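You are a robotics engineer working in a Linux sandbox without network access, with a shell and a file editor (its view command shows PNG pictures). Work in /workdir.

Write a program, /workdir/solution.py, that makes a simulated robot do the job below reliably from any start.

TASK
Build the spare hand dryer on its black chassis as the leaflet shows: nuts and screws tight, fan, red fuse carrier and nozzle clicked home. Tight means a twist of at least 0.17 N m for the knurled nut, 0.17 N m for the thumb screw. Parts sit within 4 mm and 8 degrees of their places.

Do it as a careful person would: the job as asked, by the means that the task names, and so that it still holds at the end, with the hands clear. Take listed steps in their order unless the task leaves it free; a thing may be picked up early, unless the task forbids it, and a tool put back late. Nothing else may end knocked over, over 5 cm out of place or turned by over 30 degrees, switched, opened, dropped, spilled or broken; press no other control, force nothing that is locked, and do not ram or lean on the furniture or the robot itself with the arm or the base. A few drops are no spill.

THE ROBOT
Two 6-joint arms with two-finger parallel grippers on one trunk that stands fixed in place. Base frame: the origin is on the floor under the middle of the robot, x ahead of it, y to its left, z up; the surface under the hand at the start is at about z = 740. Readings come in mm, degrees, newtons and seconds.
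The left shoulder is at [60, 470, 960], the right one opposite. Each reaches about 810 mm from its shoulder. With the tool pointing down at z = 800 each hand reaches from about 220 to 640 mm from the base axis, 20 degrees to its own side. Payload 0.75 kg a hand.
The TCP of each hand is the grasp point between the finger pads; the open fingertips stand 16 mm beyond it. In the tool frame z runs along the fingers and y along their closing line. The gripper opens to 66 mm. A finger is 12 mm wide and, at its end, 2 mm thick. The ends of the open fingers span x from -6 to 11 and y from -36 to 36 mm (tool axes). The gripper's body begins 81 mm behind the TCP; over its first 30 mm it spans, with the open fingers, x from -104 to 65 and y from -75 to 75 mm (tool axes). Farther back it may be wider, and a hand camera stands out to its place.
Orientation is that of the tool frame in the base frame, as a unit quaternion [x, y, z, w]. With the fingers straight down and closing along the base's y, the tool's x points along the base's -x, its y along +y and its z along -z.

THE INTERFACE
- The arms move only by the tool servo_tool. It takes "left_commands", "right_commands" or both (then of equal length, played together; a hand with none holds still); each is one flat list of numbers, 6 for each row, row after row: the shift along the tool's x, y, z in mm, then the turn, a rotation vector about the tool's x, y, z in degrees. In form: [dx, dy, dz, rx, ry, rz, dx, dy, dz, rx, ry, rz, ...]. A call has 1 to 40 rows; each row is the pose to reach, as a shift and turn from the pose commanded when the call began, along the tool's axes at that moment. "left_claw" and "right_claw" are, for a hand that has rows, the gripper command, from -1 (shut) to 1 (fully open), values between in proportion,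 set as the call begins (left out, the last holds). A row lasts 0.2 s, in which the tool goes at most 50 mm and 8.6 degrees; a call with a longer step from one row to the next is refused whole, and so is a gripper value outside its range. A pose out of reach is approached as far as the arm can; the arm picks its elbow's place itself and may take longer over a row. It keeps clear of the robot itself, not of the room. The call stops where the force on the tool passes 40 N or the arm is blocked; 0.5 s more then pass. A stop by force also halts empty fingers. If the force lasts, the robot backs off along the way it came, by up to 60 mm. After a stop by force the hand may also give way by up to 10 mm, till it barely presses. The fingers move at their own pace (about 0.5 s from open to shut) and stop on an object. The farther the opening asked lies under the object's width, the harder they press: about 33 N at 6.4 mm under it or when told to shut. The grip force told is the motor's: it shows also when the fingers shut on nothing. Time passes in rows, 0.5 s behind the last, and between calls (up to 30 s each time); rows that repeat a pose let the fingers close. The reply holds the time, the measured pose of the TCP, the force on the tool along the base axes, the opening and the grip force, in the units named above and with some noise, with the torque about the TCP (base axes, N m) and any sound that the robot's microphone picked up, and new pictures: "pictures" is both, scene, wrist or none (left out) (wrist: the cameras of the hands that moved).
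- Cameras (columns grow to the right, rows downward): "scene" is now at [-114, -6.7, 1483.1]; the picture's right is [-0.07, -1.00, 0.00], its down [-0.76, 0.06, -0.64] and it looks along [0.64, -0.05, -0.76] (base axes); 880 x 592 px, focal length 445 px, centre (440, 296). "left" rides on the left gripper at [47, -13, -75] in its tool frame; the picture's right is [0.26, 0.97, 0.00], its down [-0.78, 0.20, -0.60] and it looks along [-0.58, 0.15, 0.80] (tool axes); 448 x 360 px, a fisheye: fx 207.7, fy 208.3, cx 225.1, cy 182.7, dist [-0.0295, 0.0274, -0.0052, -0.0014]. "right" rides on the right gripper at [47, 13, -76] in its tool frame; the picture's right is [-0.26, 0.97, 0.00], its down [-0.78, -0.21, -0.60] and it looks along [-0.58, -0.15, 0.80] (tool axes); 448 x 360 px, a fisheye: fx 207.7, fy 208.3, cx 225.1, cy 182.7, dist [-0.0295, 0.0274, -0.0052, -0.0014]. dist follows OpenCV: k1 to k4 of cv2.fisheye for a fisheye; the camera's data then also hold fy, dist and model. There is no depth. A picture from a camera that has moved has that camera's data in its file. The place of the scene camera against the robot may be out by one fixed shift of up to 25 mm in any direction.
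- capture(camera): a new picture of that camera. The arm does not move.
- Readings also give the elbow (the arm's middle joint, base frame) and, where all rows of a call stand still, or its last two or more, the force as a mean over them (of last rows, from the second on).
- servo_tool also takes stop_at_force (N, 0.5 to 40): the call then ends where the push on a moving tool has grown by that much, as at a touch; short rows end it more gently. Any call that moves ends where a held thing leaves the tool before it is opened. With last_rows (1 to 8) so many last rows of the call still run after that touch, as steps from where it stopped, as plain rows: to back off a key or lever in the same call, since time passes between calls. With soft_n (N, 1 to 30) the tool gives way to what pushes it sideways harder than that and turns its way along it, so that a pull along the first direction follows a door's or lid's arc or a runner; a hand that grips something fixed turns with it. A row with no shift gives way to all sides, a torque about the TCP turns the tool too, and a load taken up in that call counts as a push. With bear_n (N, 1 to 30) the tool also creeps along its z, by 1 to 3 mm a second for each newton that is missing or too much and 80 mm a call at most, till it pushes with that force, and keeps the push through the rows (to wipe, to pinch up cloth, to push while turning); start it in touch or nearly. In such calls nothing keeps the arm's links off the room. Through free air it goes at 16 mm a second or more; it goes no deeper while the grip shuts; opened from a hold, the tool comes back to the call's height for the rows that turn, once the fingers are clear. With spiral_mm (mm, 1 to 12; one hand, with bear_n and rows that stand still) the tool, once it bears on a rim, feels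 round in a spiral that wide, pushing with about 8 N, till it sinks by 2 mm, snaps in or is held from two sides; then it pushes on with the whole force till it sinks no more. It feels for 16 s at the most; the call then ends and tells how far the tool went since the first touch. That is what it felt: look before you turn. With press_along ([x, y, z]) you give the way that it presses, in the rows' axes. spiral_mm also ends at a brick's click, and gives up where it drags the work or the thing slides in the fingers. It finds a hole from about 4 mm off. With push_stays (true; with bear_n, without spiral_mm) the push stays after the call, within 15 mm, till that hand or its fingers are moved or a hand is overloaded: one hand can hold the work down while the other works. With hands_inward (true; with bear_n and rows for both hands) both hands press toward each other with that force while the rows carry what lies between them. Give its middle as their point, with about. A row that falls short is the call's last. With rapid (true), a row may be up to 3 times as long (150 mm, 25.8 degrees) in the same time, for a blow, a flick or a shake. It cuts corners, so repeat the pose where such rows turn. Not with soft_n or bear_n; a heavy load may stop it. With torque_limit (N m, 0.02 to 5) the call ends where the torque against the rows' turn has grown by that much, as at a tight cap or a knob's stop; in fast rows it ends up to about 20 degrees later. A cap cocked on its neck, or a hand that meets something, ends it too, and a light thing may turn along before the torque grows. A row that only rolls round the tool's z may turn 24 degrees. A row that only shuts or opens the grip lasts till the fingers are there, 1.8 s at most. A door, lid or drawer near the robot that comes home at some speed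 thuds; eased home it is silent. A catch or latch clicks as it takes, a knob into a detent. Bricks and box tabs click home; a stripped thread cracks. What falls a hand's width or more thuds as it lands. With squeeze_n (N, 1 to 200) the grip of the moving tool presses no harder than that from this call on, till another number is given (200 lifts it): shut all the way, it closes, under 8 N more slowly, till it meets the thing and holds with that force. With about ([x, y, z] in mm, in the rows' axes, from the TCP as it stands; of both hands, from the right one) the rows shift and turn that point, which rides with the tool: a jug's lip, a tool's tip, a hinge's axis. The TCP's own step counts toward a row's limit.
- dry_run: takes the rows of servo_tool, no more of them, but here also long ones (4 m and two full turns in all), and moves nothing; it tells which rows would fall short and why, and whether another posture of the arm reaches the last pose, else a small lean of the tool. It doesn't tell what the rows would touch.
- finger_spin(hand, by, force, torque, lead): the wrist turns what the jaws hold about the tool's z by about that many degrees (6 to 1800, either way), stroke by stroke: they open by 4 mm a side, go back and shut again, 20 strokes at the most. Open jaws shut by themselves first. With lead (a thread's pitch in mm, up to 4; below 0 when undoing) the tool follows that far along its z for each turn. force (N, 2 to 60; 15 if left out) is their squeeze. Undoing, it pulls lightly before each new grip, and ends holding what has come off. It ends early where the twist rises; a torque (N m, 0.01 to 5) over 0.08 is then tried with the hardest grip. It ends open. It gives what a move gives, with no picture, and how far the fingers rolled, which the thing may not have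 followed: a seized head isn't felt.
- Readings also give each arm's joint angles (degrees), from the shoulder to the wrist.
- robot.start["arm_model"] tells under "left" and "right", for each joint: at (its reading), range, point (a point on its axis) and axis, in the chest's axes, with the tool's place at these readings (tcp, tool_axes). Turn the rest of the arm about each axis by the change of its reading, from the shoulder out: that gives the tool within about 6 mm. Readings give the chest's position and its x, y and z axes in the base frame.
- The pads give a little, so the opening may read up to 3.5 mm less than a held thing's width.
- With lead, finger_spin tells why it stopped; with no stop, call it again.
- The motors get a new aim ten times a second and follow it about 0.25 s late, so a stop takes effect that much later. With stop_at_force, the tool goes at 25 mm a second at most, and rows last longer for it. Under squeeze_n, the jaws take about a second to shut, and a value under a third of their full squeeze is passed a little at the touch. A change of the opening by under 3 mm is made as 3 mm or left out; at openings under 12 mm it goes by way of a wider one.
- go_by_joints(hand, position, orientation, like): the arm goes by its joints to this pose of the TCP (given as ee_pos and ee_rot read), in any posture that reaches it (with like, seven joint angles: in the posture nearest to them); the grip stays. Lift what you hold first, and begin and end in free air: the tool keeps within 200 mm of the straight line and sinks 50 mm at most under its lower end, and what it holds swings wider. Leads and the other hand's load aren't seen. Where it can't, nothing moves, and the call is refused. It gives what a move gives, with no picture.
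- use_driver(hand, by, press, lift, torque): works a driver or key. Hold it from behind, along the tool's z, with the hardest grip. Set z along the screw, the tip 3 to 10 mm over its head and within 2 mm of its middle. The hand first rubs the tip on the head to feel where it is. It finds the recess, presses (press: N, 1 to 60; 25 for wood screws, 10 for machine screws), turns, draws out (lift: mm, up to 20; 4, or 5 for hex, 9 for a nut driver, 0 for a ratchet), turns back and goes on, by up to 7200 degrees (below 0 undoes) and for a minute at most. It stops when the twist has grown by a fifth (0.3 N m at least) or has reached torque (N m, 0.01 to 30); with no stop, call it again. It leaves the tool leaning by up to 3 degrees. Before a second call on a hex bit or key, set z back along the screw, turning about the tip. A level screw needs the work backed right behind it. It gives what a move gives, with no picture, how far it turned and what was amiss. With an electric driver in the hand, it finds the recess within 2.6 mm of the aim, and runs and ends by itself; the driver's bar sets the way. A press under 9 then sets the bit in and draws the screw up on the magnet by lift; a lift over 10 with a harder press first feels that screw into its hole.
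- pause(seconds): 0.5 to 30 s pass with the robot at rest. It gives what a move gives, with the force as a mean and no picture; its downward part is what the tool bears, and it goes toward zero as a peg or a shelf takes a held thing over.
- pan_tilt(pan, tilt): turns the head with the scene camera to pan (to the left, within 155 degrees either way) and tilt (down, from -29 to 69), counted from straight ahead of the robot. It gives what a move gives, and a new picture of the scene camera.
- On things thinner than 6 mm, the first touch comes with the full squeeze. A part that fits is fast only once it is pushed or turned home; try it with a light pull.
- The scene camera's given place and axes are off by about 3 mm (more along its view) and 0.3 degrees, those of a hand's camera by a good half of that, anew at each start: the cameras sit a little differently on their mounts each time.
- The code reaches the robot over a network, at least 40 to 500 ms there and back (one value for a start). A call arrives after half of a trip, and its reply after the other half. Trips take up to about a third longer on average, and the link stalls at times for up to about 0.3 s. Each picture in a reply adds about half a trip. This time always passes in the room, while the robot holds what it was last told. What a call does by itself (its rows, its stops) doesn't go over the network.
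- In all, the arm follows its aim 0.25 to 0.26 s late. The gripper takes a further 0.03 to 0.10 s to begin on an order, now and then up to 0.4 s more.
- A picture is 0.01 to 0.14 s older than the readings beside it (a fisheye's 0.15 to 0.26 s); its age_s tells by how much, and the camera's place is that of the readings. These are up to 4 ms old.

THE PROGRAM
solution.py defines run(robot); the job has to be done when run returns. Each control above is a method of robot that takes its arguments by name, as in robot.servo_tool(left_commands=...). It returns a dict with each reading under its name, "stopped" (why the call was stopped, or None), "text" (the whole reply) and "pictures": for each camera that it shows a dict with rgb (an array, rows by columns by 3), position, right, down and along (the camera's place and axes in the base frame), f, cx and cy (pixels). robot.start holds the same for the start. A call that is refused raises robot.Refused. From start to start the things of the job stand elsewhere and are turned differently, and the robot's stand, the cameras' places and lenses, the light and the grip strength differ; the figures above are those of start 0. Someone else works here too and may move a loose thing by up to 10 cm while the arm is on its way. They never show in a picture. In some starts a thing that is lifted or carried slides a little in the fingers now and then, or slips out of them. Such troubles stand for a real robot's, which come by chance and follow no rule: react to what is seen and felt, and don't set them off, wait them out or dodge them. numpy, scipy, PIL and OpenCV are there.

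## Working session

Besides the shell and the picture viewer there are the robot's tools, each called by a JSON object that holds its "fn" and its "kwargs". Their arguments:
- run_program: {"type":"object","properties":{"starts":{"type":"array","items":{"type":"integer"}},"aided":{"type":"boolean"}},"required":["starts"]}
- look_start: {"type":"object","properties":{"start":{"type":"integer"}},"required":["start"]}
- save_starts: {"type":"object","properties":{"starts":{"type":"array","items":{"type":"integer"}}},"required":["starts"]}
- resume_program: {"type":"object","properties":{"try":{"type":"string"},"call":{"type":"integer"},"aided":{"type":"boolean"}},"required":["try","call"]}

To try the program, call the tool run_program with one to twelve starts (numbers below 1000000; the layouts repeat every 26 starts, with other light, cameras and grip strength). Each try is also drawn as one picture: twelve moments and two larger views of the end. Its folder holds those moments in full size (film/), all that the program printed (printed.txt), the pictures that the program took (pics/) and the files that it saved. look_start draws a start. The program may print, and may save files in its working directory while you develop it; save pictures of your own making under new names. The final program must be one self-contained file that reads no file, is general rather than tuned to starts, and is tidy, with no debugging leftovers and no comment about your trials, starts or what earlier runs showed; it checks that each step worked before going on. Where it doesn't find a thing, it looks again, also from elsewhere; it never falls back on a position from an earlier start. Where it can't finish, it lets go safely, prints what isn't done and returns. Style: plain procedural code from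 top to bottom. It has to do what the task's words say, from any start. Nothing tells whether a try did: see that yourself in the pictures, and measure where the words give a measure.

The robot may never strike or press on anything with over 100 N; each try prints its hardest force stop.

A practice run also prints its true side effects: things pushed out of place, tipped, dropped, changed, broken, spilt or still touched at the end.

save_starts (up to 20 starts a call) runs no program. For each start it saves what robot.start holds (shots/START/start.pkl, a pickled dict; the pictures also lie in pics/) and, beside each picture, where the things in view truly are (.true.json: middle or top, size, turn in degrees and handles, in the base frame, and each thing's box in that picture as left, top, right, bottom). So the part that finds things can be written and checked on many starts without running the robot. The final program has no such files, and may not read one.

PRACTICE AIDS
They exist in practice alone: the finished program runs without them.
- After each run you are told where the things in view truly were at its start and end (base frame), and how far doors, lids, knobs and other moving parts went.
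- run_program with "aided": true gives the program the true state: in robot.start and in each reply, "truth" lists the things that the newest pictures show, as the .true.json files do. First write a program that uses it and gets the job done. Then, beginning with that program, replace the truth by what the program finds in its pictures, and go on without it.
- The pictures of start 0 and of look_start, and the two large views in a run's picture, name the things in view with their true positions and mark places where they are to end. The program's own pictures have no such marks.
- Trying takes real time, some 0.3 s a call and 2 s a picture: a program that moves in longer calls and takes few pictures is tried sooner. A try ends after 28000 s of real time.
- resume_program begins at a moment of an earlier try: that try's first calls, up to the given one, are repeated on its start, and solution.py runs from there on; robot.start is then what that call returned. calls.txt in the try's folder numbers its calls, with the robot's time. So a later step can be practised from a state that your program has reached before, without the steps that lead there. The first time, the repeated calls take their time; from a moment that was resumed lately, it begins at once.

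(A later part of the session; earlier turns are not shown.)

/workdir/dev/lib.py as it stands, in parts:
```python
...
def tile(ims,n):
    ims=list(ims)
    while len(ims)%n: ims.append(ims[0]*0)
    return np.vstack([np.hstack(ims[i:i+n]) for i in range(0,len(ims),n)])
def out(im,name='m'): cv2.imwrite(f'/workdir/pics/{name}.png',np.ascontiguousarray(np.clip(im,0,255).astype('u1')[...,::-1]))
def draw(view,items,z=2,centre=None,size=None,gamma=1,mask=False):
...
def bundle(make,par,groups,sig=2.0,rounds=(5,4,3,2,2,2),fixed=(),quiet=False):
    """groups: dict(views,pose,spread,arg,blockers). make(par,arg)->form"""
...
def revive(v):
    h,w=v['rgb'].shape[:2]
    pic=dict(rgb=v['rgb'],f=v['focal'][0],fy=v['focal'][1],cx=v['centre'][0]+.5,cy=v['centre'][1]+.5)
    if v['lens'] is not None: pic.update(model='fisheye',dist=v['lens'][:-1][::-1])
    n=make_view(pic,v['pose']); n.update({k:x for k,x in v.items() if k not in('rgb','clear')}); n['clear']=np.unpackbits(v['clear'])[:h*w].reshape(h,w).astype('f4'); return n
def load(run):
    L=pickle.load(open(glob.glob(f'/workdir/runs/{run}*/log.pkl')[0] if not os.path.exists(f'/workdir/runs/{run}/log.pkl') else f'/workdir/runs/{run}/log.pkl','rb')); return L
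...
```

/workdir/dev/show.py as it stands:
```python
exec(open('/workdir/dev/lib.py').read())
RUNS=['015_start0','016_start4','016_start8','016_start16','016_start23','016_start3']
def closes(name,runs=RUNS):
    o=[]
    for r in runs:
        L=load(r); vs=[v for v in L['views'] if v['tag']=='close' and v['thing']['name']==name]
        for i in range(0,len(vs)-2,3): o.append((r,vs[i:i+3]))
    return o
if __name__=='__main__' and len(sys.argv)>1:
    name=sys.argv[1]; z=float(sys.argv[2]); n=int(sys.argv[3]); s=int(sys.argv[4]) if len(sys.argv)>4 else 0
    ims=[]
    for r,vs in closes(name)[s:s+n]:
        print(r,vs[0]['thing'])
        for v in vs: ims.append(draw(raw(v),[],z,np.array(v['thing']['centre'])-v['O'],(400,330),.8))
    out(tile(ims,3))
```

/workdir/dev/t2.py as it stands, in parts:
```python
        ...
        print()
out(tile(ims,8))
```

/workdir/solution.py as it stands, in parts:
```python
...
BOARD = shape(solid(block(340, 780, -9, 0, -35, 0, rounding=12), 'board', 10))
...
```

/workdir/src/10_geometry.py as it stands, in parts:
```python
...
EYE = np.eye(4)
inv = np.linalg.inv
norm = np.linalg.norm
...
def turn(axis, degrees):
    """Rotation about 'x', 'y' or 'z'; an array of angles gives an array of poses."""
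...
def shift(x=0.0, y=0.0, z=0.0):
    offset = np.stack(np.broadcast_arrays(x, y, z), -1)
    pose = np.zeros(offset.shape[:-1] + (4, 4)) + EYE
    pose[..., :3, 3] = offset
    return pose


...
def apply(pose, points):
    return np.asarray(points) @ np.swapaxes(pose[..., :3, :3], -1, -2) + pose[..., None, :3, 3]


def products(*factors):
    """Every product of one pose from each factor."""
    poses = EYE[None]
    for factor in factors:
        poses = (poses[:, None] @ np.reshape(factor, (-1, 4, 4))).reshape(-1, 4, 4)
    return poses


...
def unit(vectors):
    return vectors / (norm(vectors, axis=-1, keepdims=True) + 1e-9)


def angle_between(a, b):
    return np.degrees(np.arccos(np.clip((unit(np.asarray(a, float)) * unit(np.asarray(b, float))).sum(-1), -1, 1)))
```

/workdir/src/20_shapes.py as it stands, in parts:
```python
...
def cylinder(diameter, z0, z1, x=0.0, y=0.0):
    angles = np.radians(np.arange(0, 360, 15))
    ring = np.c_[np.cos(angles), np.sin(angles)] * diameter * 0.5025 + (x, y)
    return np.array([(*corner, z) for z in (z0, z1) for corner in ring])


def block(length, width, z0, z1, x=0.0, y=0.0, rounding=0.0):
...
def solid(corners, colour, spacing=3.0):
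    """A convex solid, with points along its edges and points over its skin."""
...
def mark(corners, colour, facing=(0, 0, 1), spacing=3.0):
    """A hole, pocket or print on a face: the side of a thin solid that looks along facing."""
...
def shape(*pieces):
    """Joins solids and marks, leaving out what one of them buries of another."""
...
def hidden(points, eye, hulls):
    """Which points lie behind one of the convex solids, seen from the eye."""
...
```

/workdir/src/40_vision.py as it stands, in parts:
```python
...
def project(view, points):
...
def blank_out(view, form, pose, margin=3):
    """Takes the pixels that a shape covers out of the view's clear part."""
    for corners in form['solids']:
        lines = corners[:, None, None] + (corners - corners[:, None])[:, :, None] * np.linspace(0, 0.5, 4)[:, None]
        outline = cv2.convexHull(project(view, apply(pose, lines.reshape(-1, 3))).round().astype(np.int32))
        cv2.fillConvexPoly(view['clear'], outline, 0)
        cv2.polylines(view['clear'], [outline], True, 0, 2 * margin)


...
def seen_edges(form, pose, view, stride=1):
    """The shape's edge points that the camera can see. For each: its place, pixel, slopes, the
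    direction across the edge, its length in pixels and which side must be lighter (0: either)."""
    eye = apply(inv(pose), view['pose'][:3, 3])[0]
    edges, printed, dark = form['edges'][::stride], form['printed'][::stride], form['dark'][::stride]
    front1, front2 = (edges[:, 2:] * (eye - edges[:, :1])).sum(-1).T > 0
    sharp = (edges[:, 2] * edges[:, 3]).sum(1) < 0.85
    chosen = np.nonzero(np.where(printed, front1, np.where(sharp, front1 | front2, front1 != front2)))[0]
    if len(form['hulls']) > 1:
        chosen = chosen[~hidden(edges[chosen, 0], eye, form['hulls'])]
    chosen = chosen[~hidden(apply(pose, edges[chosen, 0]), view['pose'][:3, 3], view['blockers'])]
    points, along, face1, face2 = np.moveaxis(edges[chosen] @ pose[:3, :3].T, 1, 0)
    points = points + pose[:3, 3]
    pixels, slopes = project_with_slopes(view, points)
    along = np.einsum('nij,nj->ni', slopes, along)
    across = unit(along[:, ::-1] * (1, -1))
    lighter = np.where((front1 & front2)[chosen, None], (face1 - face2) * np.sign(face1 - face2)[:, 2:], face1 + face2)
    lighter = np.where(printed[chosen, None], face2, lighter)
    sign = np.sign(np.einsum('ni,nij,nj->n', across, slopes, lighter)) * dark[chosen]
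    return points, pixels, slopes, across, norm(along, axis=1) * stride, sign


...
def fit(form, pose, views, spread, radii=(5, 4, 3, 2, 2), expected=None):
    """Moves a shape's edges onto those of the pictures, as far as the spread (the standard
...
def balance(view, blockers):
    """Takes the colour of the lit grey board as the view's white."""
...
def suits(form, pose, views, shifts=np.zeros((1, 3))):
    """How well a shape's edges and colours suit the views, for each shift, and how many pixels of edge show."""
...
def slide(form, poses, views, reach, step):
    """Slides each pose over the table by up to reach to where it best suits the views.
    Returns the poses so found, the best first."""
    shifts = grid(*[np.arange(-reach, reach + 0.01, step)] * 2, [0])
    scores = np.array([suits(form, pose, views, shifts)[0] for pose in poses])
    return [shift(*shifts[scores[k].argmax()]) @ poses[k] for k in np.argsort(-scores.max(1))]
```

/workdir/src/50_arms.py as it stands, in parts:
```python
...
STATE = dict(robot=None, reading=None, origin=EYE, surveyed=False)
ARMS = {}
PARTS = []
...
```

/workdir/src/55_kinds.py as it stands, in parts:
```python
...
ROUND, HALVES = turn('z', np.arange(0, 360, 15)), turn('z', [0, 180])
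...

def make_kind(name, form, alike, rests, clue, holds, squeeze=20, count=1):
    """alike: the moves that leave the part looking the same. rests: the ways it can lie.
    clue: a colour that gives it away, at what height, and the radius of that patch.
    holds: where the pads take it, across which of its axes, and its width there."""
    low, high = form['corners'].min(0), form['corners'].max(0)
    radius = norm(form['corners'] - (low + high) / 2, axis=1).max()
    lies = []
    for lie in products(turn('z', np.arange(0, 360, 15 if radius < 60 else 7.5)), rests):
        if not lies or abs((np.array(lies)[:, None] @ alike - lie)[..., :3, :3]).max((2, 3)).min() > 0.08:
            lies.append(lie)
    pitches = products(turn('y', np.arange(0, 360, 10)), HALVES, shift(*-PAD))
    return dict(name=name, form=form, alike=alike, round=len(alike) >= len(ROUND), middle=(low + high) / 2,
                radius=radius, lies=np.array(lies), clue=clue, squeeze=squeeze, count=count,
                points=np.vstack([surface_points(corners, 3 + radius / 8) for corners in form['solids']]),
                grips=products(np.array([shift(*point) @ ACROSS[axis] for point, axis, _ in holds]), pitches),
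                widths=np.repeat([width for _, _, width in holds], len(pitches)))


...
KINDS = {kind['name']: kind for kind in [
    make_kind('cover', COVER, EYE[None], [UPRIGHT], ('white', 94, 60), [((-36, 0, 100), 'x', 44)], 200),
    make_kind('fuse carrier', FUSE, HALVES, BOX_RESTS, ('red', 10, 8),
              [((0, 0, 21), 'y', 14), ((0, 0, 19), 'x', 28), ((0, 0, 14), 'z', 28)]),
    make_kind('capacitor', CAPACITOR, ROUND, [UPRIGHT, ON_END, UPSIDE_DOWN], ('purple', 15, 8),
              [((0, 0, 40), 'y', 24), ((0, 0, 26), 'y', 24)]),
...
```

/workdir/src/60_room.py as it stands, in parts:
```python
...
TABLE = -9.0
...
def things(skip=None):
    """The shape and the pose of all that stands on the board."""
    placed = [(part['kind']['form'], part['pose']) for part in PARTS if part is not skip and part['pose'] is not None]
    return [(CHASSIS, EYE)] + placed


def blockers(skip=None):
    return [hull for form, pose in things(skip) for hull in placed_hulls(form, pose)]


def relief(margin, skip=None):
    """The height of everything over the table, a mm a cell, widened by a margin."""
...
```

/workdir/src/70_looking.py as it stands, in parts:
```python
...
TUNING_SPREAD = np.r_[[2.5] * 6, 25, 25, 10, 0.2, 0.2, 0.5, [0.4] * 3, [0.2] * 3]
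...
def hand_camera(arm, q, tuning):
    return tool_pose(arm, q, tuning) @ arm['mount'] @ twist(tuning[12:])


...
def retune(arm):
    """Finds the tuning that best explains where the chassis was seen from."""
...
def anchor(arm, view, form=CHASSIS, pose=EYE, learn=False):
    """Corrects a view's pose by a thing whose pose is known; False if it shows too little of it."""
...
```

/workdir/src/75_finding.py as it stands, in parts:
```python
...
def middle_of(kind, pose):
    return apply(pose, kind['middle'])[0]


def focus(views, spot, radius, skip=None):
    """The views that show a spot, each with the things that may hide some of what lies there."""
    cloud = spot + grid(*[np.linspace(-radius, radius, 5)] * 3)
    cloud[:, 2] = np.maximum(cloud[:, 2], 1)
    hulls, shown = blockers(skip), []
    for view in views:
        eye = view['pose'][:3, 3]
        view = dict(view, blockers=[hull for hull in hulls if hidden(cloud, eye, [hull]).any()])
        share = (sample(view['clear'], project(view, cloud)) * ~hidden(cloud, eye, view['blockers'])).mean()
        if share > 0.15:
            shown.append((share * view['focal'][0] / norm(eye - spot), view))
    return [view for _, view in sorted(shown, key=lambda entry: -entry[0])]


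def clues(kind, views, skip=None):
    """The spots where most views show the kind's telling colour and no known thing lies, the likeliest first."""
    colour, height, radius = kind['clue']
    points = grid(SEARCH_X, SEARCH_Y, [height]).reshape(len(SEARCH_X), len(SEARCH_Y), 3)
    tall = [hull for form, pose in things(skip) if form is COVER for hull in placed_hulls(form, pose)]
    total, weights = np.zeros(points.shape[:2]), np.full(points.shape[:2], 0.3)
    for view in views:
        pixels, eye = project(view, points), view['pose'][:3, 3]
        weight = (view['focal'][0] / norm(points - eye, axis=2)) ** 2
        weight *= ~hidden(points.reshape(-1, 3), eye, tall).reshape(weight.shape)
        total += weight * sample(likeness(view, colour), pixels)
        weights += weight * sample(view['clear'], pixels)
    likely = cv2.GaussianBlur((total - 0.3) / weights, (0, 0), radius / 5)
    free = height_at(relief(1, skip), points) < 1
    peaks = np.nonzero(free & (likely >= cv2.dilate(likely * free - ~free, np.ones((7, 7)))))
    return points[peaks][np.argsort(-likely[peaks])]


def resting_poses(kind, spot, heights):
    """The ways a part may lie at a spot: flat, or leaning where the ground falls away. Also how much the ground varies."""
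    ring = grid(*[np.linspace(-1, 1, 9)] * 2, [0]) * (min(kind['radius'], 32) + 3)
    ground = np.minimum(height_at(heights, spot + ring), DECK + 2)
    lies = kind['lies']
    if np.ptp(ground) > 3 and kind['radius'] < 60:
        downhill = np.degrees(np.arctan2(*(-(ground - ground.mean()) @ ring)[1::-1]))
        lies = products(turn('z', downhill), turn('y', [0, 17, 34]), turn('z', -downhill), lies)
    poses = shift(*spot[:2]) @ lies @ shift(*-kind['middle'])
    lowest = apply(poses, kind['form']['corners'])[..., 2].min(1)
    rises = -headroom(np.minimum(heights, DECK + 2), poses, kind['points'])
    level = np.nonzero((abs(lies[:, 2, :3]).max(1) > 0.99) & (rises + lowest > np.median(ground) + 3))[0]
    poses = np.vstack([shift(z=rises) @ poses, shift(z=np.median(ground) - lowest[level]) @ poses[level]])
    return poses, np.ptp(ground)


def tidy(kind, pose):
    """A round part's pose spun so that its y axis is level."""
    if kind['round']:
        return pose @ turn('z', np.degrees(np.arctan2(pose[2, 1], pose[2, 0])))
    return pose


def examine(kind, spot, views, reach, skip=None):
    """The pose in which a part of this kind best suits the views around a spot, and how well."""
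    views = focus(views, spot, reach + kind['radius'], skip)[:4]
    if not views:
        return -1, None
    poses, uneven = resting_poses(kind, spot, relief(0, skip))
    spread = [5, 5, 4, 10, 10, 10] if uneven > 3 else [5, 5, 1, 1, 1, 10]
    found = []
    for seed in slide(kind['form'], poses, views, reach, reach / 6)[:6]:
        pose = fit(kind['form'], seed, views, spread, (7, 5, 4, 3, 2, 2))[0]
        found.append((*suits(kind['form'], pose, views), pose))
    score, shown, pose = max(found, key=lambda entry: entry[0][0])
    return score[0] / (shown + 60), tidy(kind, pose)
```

View /workdir/pics/m.png

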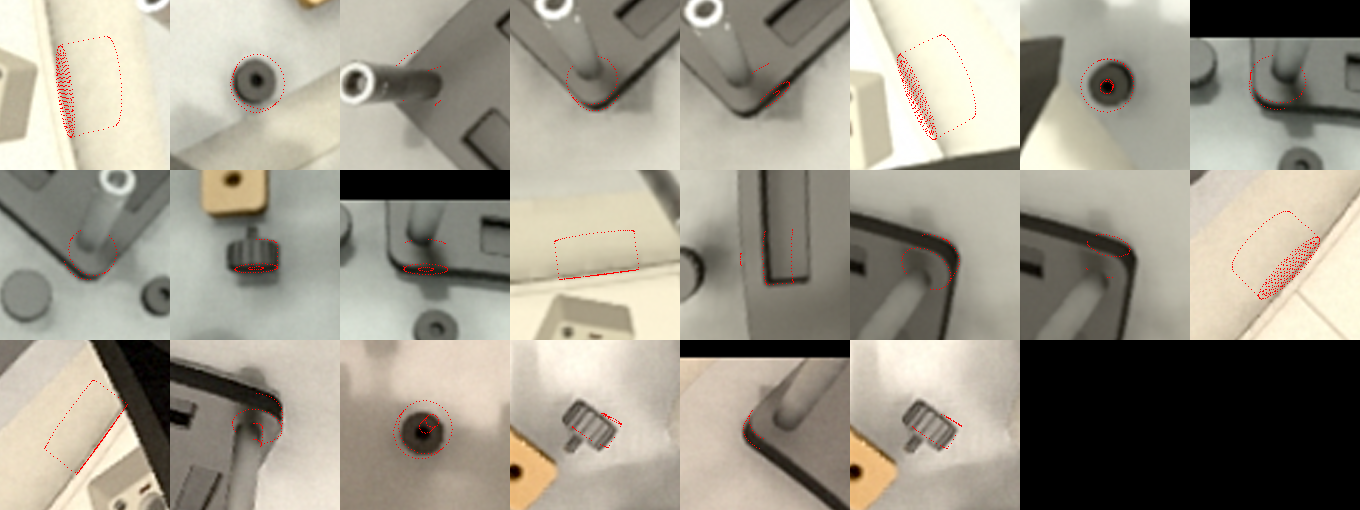

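```bash
cd /workdir; python3 - <<'E'
s=open('src/40_vision.py').read()
s=s.replace("""    front1, front2 = (edges[:, 2:] * (eye - edges[:, :1])).sum(-1).T > 0
""","""    facing = (edges[:, 2:] * unit(eye - edges[:, :1])).sum(-1).T
    front1, front2 = facing > 0
""").replace("np.where(printed, front1, np","np.where(printed, facing[0] > 0.25, np")
open('src/40_vision.py','w').write(s)
s=open('src/75_finding.py').read()
a=s.index('def examine')
s=s[:a]+'''def examine(kind, spot, views, reach, skip=None):
    """The pose in which a part of this kind best suits the views around a spot, how well it does,
    and by how much better than when turned some other way."""
    views, form = focus(views, spot, reach + kind['radius'], skip)[:4], kind['form']
    if not views:
        return -1, 0, None
    poses, uneven = resting_poses(kind, spot, relief(0, skip))
    spread = [5, 5, 4, 10, 10, 10] if uneven > 3 else [5, 5, 1, 1, 1, 10]

    def tried(seed):
        pose, _, matched, length = fit(form, seed, views, spread, (7, 5, 4, 3, 2, 2))
        return suits(form, pose, views)[0][0] + matched - 0.4 * length, length, pose

    found = [tried(seed) for seed in slide(form, poses, views, reach, reach / 6)[:6]]
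    best = max(found, key=lambda entry: entry[0])[2]
    found += [tried(best @ swap) for swap in kind['swaps'] if abs(apply(best @ swap, form['corners'])[:, 2].min()
                                                                  - apply(best, form['corners'])[:, 2].min()) < 5]
    score, length, pose = max(found, key=lambda entry: entry[0])
    others = [entry[0] for entry in found if misfit(kind, entry[2], pose)[1] > 20]
    return score / (length + 60), (score - max(others, default=0)) / (length + 60), tidy(kind, pose)
'''
s=s.replace('''def focus(views''','''def misfit(kind, pose, goal):
    """How far, and by how many degrees, a part is from a goal, or from any pose that looks the same."""
    between = (inv(goal @ kind['alike']) @ pose)[:, :3, :3]
    if kind['round']:
        angle = np.arccos(min(between[:, 2, 2].max(), 1))
    else:
        angle = np.arccos(np.clip((np.trace(between, axis1=1, axis2=2).max() - 1) / 2, -1, 1))
    return norm(middle_of(kind, pose) - middle_of(kind, goal)), np.degrees(angle)


def without_known(views, skip=None):
    """The views with the known things blanked out."""
    views = [dict(view, clear=view['clear'].copy(), hues={}) for view in views]
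    for view in views:
        for form, pose in things(skip):
            blank_out(view, form, pose, 2)
    return views


def focus(views''')
a=s.index("    tall = [hull"); b=s.index("    total, weights")
s=s[:a]+s[b:]
s=s.replace("        weight *= ~hidden(points.reshape(-1, 3), eye, tall).reshape(weight.shape)\n","")
open('src/75_finding.py','w').write(s)
s=open('src/55_kinds.py').read()
s=s.replace("""    pitches = products""","""    swaps = products(shift(*(low + high) / 2), turn('y', [0, 90, 180, 270]), HALVES, shift(*-(low + high) / 2))
    swaps = [swap for swap in swaps if norm(apply(swap, form['corners']).min(0) - low) < 4]
    pitches = products""").replace("radius=radius, lies=np.array(lies),","radius=radius, lies=distinct(lies, alike), swaps=distinct(swaps, alike)[1:],\n               ")
a=s.index("    lies = []"); b=s.index("    swaps = products")
s=s[:a]+"    lies = products(turn('z', np.arange(0, 360, 15 if radius < 60 else 7.5)), rests)\n"+s[b:]
s=s.replace('''def make_kind(''','''def distinct(poses, alike):
    """The poses without those that look like an earlier one."""
    kept = [poses[0]]
    for pose in poses:
        if abs((np.array(kept)[:, None] @ alike - pose)[..., :3, :3]).max((2, 3)).min() > 0.08:
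            kept.append(pose)
    return np.array(kept)


def make_kind(''')
open('src/55_kinds.py','w').write(s)
s=open('src/40_vision.py').read()
s=s.replace("""        lines = corners[:, None, None] + (corners - corners[:, None])[:, :, None] * np.linspace(0, 0.5, 4)[:, None]
        outline = cv2.convexHull(project(view, apply(pose, lines.reshape(-1, 3))).round().astype(np.int32))
""","""        lines = corners[:, None, None] + (corners - corners[:, None])[:, ::len(corners) // 12 + 1, None] * [[0], [0.2], [0.5]]
        outline = cv2.convexHull(np.clip(project(view, apply(pose, lines.reshape(-1, 3))), -999, 1999).round().astype(np.int32))
""")
open('src/40_vision.py','w').write(s)
E
cat > dev/t3.py <<'E'
exec(open('/workdir/dev/lib.py').read())
TRUE=pickle.load(open('/workdir/dev/true.pkl','rb'))
def kn(n): return [k for k in KINDS if k in n and (k!='motor' or n=='motor')][0]
R={}
for r in sys.argv[1:]:
    L=load(r); STATE['surveyed']=True
    PARTS[:]=[dict(kind=KINDS[kn(n)],pose=T,t=t) for n,T,t in TRUE[r]]+[dict(kind=KINDS['screw holder'],pose=shift(-160,-183),t=None)]
    for p in PARTS[:-1]:
        vs=[revive(v) for v in L['views'] if v['tag']=='close' and v['thing']==p['t']]; kind=p['kind']
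        for v in vs: balance(v,blockers())
        c=middle_of(kind,p['pose'])+np.random.randn(3)*2; t0=time.time()
        q,m,T=examine(kind,c,vs[1:],9,p); d,a=misfit(kind,T,p['pose']); s='%.2f/%.2f'%(q,m)+(' !%.0f,%.0f(t%d)'%(d,a,p['t']['tilt']) if d>2 or a>5 else '')
        if kind['name'] in('thumb screw','motor mount'): s+=' r%.2f'%examine(KINDS['motor mount' if kind['name']=='thumb screw' else 'thumb screw'],c,vs[1:],9,p)[0]
        R.setdefault(kind['name'],[]).append(s)
for k,v in R.items(): print('%-16s'%k,' | '.join(v))
E
python3 dev/t3.py 015_start0 016_start4 > /tmp/a.txt & time python3 dev/t3.py 016_start8 016_start16 016_start23 > /tmp/b.txt; wait; cat /tmp/a.txt /tmp/b.txt | sort
```

```text
air filter       1.67/0.17 | 1.52/0.37
air filter       1.75/0.27 | 1.34/0.12 | 1.71/0.42
capacitor        1.40/0.51 | 1.63/0.45
capacitor        1.51/0.25 !1,180(t90) | 1.76/0.50 | 1.62/0.39
cover            0.69/0.29 | 0.91/0.49 | 0.58/0.37
cover            0.81/0.18 | 0.79/0.41
fan wheel        1.55/0.41 | 1.64/0.39 | 1.58/0.42
fan wheel        1.65/0.34 | 0.70/0.26
fuse carrier     0.95/0.21 | 1.53/0.33 | 1.46/0.29
fuse carrier     1.31/0.20 | 1.20/0.16
heater cassette  1.19/0.27 | 0.92/0.29
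heater cassette  1.43/0.00 | 0.70/0.39 | 0.69/0.08
knurled nut      0.86/0.41 | 1.01/1.00 | 1.18/1.00 | 1.49/1.15 | 0.42/0.02 !3,60(t39) | 1.38/0.88
knurled nut      1.38/0.92 | 0.16/0.26 !5,2(t0) | 1.24/0.64 | 1.31/0.69 !6,43(t31)
motor            0.48/0.17 | 0.43/0.05 !0,180(t0)
motor            0.55/0.06 | 0.68/0.16 | 0.61/0.13
motor mount      0.98/0.72 !1,48(t35) r0.36 | 1.28/0.98 r0.15 | 1.29/0.87 r0.24 | 0.93/0.71 r0.07 | 1.20/1.08 r0.12 | 1.19/1.15 r0.10
motor mount      1.23/1.15 r0.01 | 1.22/1.16 r0.22 | 1.14/0.85 r0.10 | 0.65/0.21 !8,1(t0) r0.11
nozzle           0.69/0.39 !4,0(t0) | 0.76/0.56 | 0.81/0.40 !4,2(t0)
nozzle           0.70/0.52 | 0.56/0.46 !3,2(t0)
sensor board     1.17/1.15 | 1.36/1.44
sensor board     1.22/1.00 | 0.94/0.83 | 0.90/0.85
thumb screw      0.66/0.42 r0.12 | 0.48/0.23 !11,178(t0) r0.21 | 0.67/0.21 !10,178(t0) r0.26 | 0.58/0.23 !11,177(t0) r0.27 | 0.85/0.42 r0.56 | 1.23/0.53 r0.37
thumb screw      1.17/0.67 !0,5(t0) r0.32 | 0.54/0.50 !12,176(t0) r0.27 | 0.69/0.13 !11,179(t0) r0.34 | 1.01/0.12 !6,129(t90) r0.50
real	0m19.466s
user	0m32.635s
sys	0m0.277s
```

```bash
cd /workdir; python3 - <<'E'
s=open('src/75_finding.py').read()
a=s.index("    level = np.nonzero"); b=s.index("    return poses, np.ptp")
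s=s[:a]+'''    level = abs(lies[:, 2, :3]).max(1) > 0.99
    sunk = [(shift(z=floor - lowest) @ poses)[level & (rises + lowest > floor + 3)] for floor in (TABLE, 0) if floor >= ground.min()]
    poses = np.vstack([shift(z=rises) @ poses] + sunk)
'''+s[b:]
open('src/75_finding.py','w').write(s)
s=open('dev/t3.py').read()
s=s.replace("R={}","R={}; ims=[]").replace("        R.setdefault","""        if d>2.5 or a>8 or q<.4: ims+=[draw(v,[(kind['form'],T)],min(4,90/kind['radius']),c,(170,170),.8) for v in vs[1:]]; print(r,kind['name'],s)
        R.setdefault""").replace("for k,v in R.items(): print('%-16s'%k,' | '.join(v))","out(tile(ims,8))")
open('dev/t3.py','w').write(s)
E
python3 dev/t3.py 015_start0 016_start4 016_start8 016_start16 016_start23
```

```text
015_start0 knurled nut 0.11/0.20 !8,1(t0)
015_start0 thumb screw 0.72/0.31 !10,175(t0) r0.31
015_start0 nozzle 0.56/0.27 !3,1(t0)
016_start4 motor mount 0.64/0.20 !8,1(t0) r0.11
016_start4 knurled nut 1.31/0.72 !6,43(t31)
016_start4 thumb screw 0.69/0.12 !11,178(t0) r0.35
016_start4 thumb screw 1.00/0.11 !6,130(t90) r0.51
016_start4 motor 0.42/0.05 !0,180(t0)
016_start4 nozzle 0.57/0.46 !3,2(t0)
016_start8 motor mount 0.98/0.74 !1,48(t35) r0.28
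016_start8 capacitor 1.51/0.27 !1,179(t90)
016_start8 heater cassette 1.43/0.00 !0,180(t0)
016_start8 nozzle 0.69/0.39 !4,0(t0)
016_start16 thumb screw 0.65/0.19 !10,178(t0) r0.26
016_start23 knurled nut 0.37/0.03 !3,61(t39)
016_start23 nozzle 0.81/0.41 !4,2(t0)
```

View /workdir/pics/m.png

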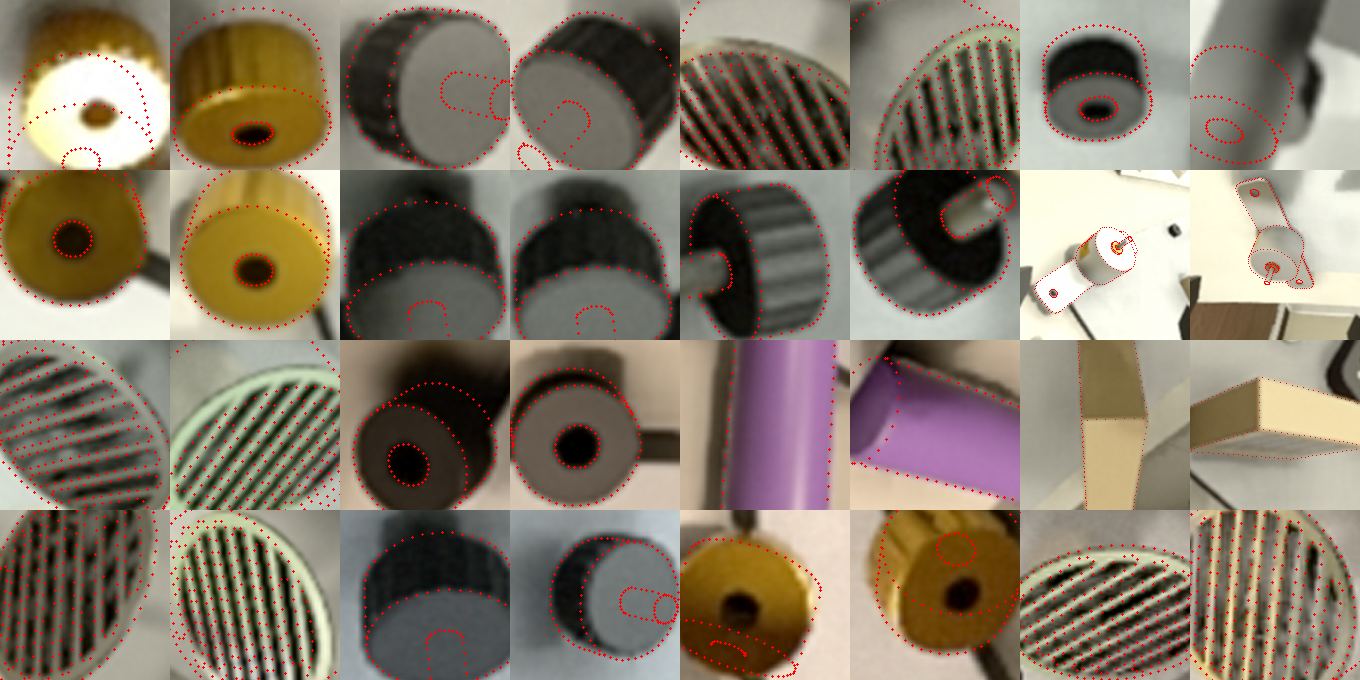

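```bash
cd /workdir; cat > dev/mk3.py <<'E'
exec(open("/workdir/dev/mk.py").read().rsplit("if __name__",1)[0])
ims=[]
for r,vs in closes('nozzle'):
    vs=[revive(v) for v in vs]; t=vs[0]['thing']; c=np.array(t['centre'])-vs[0]['O']
    ring=shape(mark(cylinder(52,-.1,0),'x'),mark(cylinder(46,-.1,0),'black'),solid(cylinder(1,-1,-.5),'x'))
    P=products(shift(c[0],c[1],np.array([18,21,24,26])),turn('z',np.arange(0,360,30)),turn('y',[0,8,16,24]))
    best=max([fit(ring,s,vs,[3,3,4,10,10,1]) for s in slide(ring,P,vs,2,1)[:10]],key=lambda e:e[2]); T=best[0]; n=T[:3,2]
    print(r,t['yaw'],T[:3,3]-[c[0],c[1],0],'tilt %.1f dir-yaw %.0f'%(angle_between(n,(0,0,1)),(np.degrees(np.arctan2(n[1],n[0]))-t['yaw'])%360),best[2]/best[3])
    ims+=[draw(v,[(ring,T)],2.3,c,(230,230),.8) for v in vs]
out(tile(ims[:12],6))
E
python3 dev/mk3.py
```

```text
015_start0 -90.0 [ 0.72 -0.23 22.87] tilt 1.3 dir-yaw 322 0.5714846755235732
016_start4 87.0 [ 1.11  0.48 21.57] tilt 0.6 dir-yaw 113 0.653457493565493
016_start8 27.0 [ 1.57 -0.38 23.15] tilt 0.9 dir-yaw 184 0.6691225249672592
016_start16 -90.0 [-0.32  1.33 22.35] tilt 0.9 dir-yaw 253 0.64787722264149
016_start23 -90.0 [ 3.21 -0.56 24.26] tilt 1.7 dir-yaw 119 0.6283070955921041
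```

View /workdir/pics/m.png

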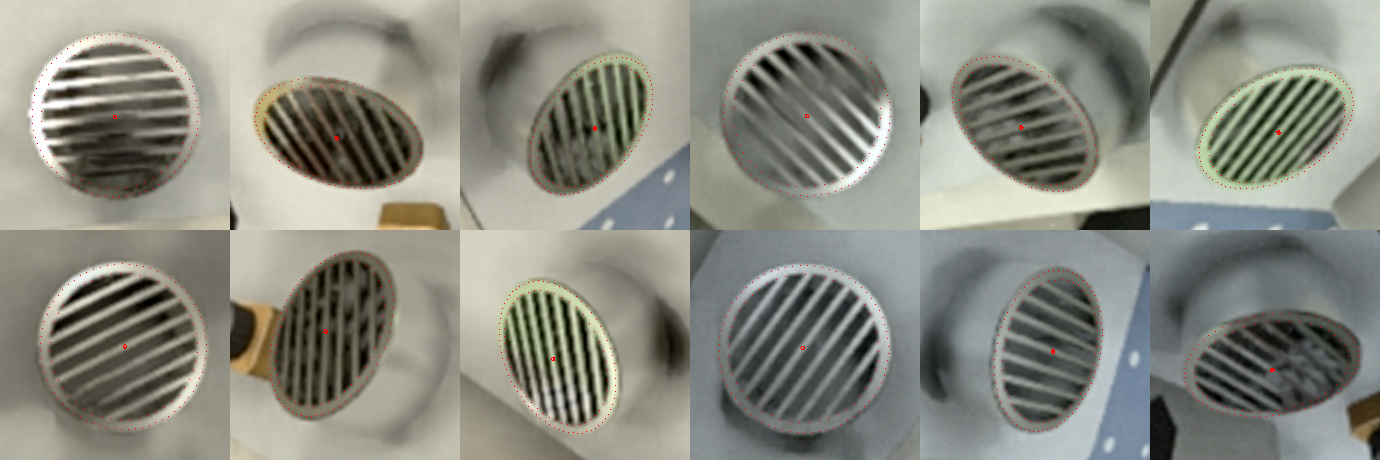

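```bash
cd /workdir; cat > dev/t4.py <<'E'
exec(open('/workdir/dev/lib.py').read())
TRUE=pickle.load(open('/workdir/dev/true.pkl','rb'))
def kn(n): return [k for k in KINDS if k in n and (k!='motor' or n=='motor')][0]
for r in sys.argv[1:]:
    L=load(r); o=[]
    for n,T,t in TRUE[r]:
        if t['tilt'] or n=='nozzle': continue
        kind=KINDS[kn(n)]; vs=[revive(v) for v in L['views'] if v['tag']=='close' and v['thing']==t]
        T,_,m,l=fit(kind['form'],T,vs,[5,5,5,.1,.1,5]); c=np.array(t['centre'])-vs[0]['O']
        o.append('%s%s(%d,%d):%s'%(n[:3],vs[0]['hand'][0].upper(),c[0],c[1],np.round([*(middle_of(kind,T)-c)[:2],T[2,3]-t['foot_top_z'][0]+749],1)))
    print(r,*o)
E
python3 dev/t4.py 015_start0 016_start4 016_start8 016_start16 016_start23
```

```text
015_start0 motR(-183,78):[ 0.5 -0.2 -4.3] motR(-192,-97):[ 0.8  0.1 -3.7] knuL(107,271):[ 1.4 -0.3 -3.4] knuL(-23,117):[ 0.6  0.4 -4.9] thuR(-172,11):[-0.2  0.4 -4. ] thuR(-160,-213):[ 0.9  0.1 -4.5] capL(-20,316):[ 1.7 -0.1 -3.3] fanL(55,164):[ 1.  -0.4 -3.4] heaL(-125,188):[ 1.6  0.5 -3.9] airL(-203,320):[ 1.7  0.5 -3.9] motL(-12,256):[ 0.9 -0.7 -2.2] dryR(27,-327):[ 1.   0.3 -7.4]
016_start4 motL(115,168):[-0.1 -0.1 -3.9] motR(-79,-115):[ 0.7  0.5 -4.5] knuL(-191,202):[ 0.5 -0.2 -3.4] thuL(-128,-65):[ 0.9  0.1 -5.1] heaL(17,219):[ 0.3 -0.5 -3.6] airL(-133,186):[ 0.2 -0.3 -4.2] senL(-164,295):[ 0.2 -0.3 -2.4] motL(124,345):[-0.4 -0.3 -0.9] dryR(27,-309):[ 1.3  0.4 -7.1]
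016_start8 motR(-191,-89):[ 0.8 -0.  -3.5] knuL(-110,293):[ 0.8 -0.6 -4. ] thuR(-7,-116):[ 1.4  0.2 -4.5] thuR(-160,-213):[ 2.1 -0.5 -4. ] fanL(103,278):[ 0.9 -0.6 -3.4] heaR(-172,110):[ 0.2 -0.2 -4.3] airL(-70,364):[ 1.6 -1.  -4.9] senL(-6,312):[ 1.1 -0.7 -2.8] motL(-70,179):[ 1.3 -0.4 -3.1] dryR(13,-283):[ 1.6  0.4 -6.7]
016_start16 motL(-175,362):[ 0.1 -1.1 -3.6] motL(96,158):[ 0.6 -0.7 -3.8] knuL(-85,343):[ 0.2 -0.6 -3.4] knuL(-158,61):[ 1.   0.5 -4.2] thuR(-143,-89):[ 0.3  1.1 -5.2] thuR(-160,-213):[ 0.1  1.4 -4.8] capL(118,352):[-0.  -0.8 -4.3] fanL(-183,-12):[ 0.3  0.1 -3.4] airR(-200,143):[ 1.4  1.1 -4.6] senR(15,148):[ 1.   0.1 -4.3] motL(22,247):[-0.1 -0.9 -1.6] dryR(-14,-322):[ 0.1  0.6 -7.2]
016_start23 motL(-147,347):[-1.1 -0.9 -4.5] motL(-117,206):[-0.2 -1.1 -4.5] knuL(-190,367):[-0.8 -1.8 -4.2] thuR(-151,-361):[ 4.1 -2.1 -2.1] capL(41,283):[-0.5 -0.2 -4.7] fanL(-55,308):[-0.5 -0.9 -4.4] heaL(22,381):[-1.  -0.2 -5.5] airL(-42,139):[ 0.2 -0.8 -4.5] senL(-158,57):[ 0.6 -0.9 -3.2] motL(127,298):[-0.6  0.4 -4. ] dryR(17,-322):[ 4.1 -0.1 -6.9]
```

```bash
cd /workdir; cat > dev/mk4.py <<'E'
exec(open('/workdir/dev/lib.py').read())
def make(p,a):
    D=12
    return shape(solid(block(p['l'],p['w'],p['z0'],D,rounding=p['r']),'black',5),
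    *[solid(cylinder(p['sd'],D,p['st'],p['sx'],s*p['sy']),'steel',3) for s in(1,-1)],
    *[solid(cylinder(p['pd'],D,p['pt'],s*p['px'],s*p['py']),'steel',3) for s in(1,-1)],
    mark(block(22,72,D-.1,D,-32,0),'black'),mark(block(16,62,D-.1,D,-76,0),'black'),mark(block(60,18,D-.1,D,-28,-66),'black'),mark(block(16,30,D-.1,D,-68,60),'black'),mark(cylinder(26,D-.1,D,-14,62),'black'))
G=[]
for r in ['015_start0','016_start4','016_start8','016_start16','016_start23']:
    for v in load(r)['views']:
        if v['tag']=='cal': G.append(dict(views=[revive(v)],pose=EYE,spread=np.array([2,2,2,.5,.5,.5])))
p=bundle(make,dict(l=200,w=170,z0=0,r=10,sd=5,st=40,sx=46,sy=58,pd=12,pt=92,px=86,py=69),G,rounds=(4,4,3,2,2,2),sig=3)
f=make(p,0)
out(tile([draw(g['views'][0],[(f,g['pose']),(BOARD,EYE)],2,(0,0,20),(690,500),.6) for g in G[3:60:15]],2))
import json
print([t for s in (8,14,20) for t in json.load(open(f'/workdir/shots/{s}/pics/000_scene.true.json'))['things'] if 'chassis' in t['name'] or 'work b' in t['name']])
E
python3 dev/mk4.py
```

```text
{'l': 198.83, 'w': 169.47, 'z0': -2.14, 'r': 9.75, 'sd': 4.42, 'st': 39.11, 'sx': 46.08, 'sy': 57.55, 'pd': 12.18, 'pt': 88.85, 'px': 85.41, 'py': 68.67} match [0.74 0.81 0.85]
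[{'name': 'grey work board', 'centre': [485.0, -170.0, 751.0], 'size': [780.0, 340.0, 23.0], 'yaw': -90.0, 'tilt': 0, 'foot_top_z': [740.0, 763.0], 'box': [284, 262, 572, 406]}, {'name': 'grey work board', 'centre': [485.0, -170.0, 751.0], 'size': [780.0, 340.0, 23.0], 'yaw': -90.0, 'tilt': 0, 'foot_top_z': [740.0, 763.0], 'box': [270, 217, 585, 377]}, {'name': 'grey work board', 'centre': [485.0, -170.0, 751.0], 'size': [780.0, 340.0, 23.0], 'yaw': -90.0, 'tilt': 0, 'foot_top_z': [740.0, 763.0], 'box': [329, 240, 668, 357]}, {'name': 'dryer chassis', 'centre': [520.0, -170.0, 795.0], 'size': [171.0, 201.0, 92.0], 'yaw': -90.0, 'tilt': 0, 'foot_top_z': [749.0, 841.0], 'box': [454, 247, 532, 311]}]
```

View /workdir/pics/m.png

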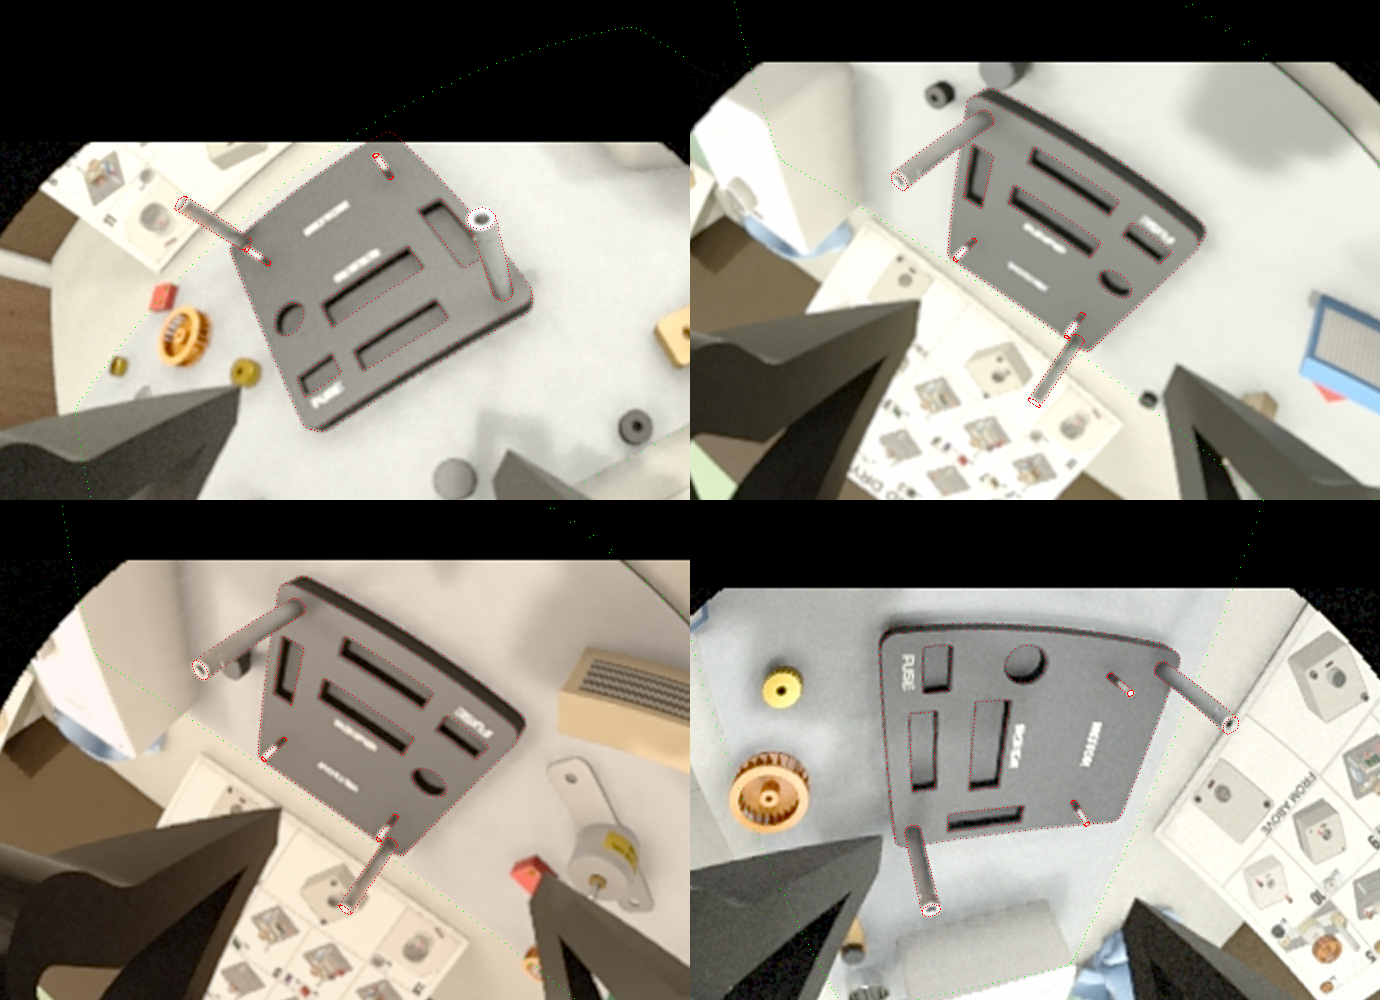

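```bash
cd /workdir; cat > dev/recal.py <<'E'
exec(open('/workdir/dev/lib.py').read())
TRUE=pickle.load(open('/workdir/dev/true.pkl','rb'))
RUNS=['015_start0','016_start4','016_start8','016_start16','016_start23']
def kn(n): return [k for k in KINDS if k in n and (k!='motor' or n=='motor')][0]
def recal(r,form,dz=0):
    L=load(r); STATE['origin']=L['origin']; ARMS.update(L['arms']); V=[revive(v) for v in L['views']]
    for arm in ARMS.values():
        arm['sightings']=[]; arm['tuning'][8]+=dz; arm['doubt']=arm['doubt']+np.diag(TUNING_SPREAD**2)*.002
        t0,d0=arm['tuning'].copy(),arm['doubt']; S=[]
        for v in V:
            if v['tag']=='cal' and v['hand']==arm['name']:
                arm.update(tuning=t0.copy(),doubt=d0,sightings=[]); v['pose']=hand_camera(arm,v['q'],t0); anchor(arm,v,form,learn=True); S+=arm['sightings']
        arm.update(sightings=S,tuning=t0); retune(arm); retune(arm)
    for v in V:
        if v['tag'] in('close','survey','cal'): a=ARMS[v['hand']]; v['pose']=hand_camera(a,v['q'],a['tuning'])
    return V
def make(p,a=0):
    D=p['D']; s_=p['s']
    return shape(solid(block(p['l'],p['w'],0,D,rounding=10),'black',5),
    *[solid(cylinder(4.6,D,p['st'],p['sx'],s*p['sy']),'steel',3) for s in(1,-1)],
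    *[solid(cylinder(12,D,p['pt'],s*p['px'],s*p['py']),'steel',3) for s in(1,-1)],
    *[mark(block(a+p['g'],b+p['g'],D-.1,D,x*s_+p['ox'],y*s_),'black') for a,b,x,y in[(22,72,-32,0),(16,62,-76,0),(60,18,-28,-66),(16,30,-68,60)]],mark(cylinder(26+p['g'],D-.1,D,-14*s_+p['ox'],62*s_),'black'))
def resid(r,V):
    o=[]
    for n,T,t in TRUE[r]:
        if t['tilt'] or n=='nozzle': continue
        kind=KINDS[kn(n)]; vs=[v for v in V if v['tag']=='close' and v['thing']==t]
        T,_,m,l=fit(kind['form'],shift(z=2)@T,vs,[5,5,5,.1,.1,5]); c=np.array(t['centre'])-vs[0]['O']
        o.append([*(middle_of(kind,T)-c)[:2],T[2,3]-t['foot_top_z'][0]+749])
    return np.array(o)
if __name__=='__main__':
    p=dict(D=14,s=1,l=200,w=170,st=41.5,sx=46,sy=58,pt=92,px=86,py=69,g=0,ox=0)
    for it in range(3):
        f=make(p); G=[]
        for r in RUNS:
            V=recal(r,f,3); G+=[dict(views=[v],pose=EYE,spread=np.array([.5,.5,.5,.12,.12,.12])) for v in V if v['tag']=='cal']
            o=resid(r,V); print(r,np.median(o,0),o[:-1].std(0),'cover',o[-1])
        p=bundle(make,p,G,rounds=(3,2,2),sig=3,fixed=('px','py','sx','sy'))
E
python3 dev/recal.py
```

```text
015_start0 [ 0.7   0.1  -1.42] [0.57 0.36 0.76] cover [ 0.74  0.18 -5.33]
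016_start4 [-0.01 -0.09 -1.73] [0.4  0.22 1.16] cover [ 1.03  0.37 -4.83]
016_start8 [ 1.03 -0.32 -1.33] [0.51 0.28 0.67] cover [ 1.46  0.23 -4.71]
016_start16 [ 0.24  0.1  -1.91] [0.34 0.77 0.88] cover [ 0.23  0.61 -5.12]
016_start23 [-0.39 -0.67 -1.5 ] [1.31 0.63 0.71] cover [ 3.83 -0.16 -4.92]
{'D': 14.01, 's': 1.0, 'l': 200.1, 'w': 170.31, 'st': 41.6, 'pt': 91.38, 'g': 1.28, 'ox': -0.28} match [0.77 0.83 0.86]
015_start0 [ 0.51 -0.01 -1.43] [0.51 0.34 0.76] cover [ 0.55 -0.04 -5.3 ]
016_start4 [-0.12 -0.09 -1.59] [0.4  0.17 1.17] cover [ 0.83  0.21 -4.88]
016_start8 [ 0.77 -0.28 -1.33] [0.47 0.21 0.65] cover [ 1.24  0.07 -4.56]
016_start16 [ 0.04  0.03 -1.78] [0.37 0.61 0.82] cover [ 0.12  0.38 -4.98]
016_start23 [-0.5  -0.63 -1.42] [1.26 0.66 0.7 ] cover [ 3.46 -0.26 -4.74]
{'D': 14.07, 's': 1.0, 'l': 200.21, 'w': 170.41, 'st': 41.66, 'pt': 91.1, 'g': 1.56, 'ox': -0.26} match [0.79 0.83 0.87]
015_start0 [ 0.47 -0.02 -1.36] [0.49 0.33 0.77] cover [ 0.52 -0.1  -5.23]
016_start4 [-0.13 -0.06 -1.48] [0.4  0.15 1.18] cover [ 0.73  0.16 -4.82]
016_start8 [ 0.69 -0.27 -1.29] [0.47 0.2  0.64] cover [ 1.22 -0.   -4.51]
016_start16 [-0.01  0.02 -1.68] [0.38 0.55 0.81] cover [ 0.07  0.31 -4.94]
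016_start23 [-0.51 -0.6  -1.3 ] [1.26 0.69 0.68] cover [ 3.39 -0.3  -4.64]
{'D': 14.11, 's': 1.0, 'l': 200.27, 'w': 170.46, 'st': 41.71, 'pt': 90.88, 'g': 1.64, 'ox': -0.25} match [0.78 0.83 0.87]
```

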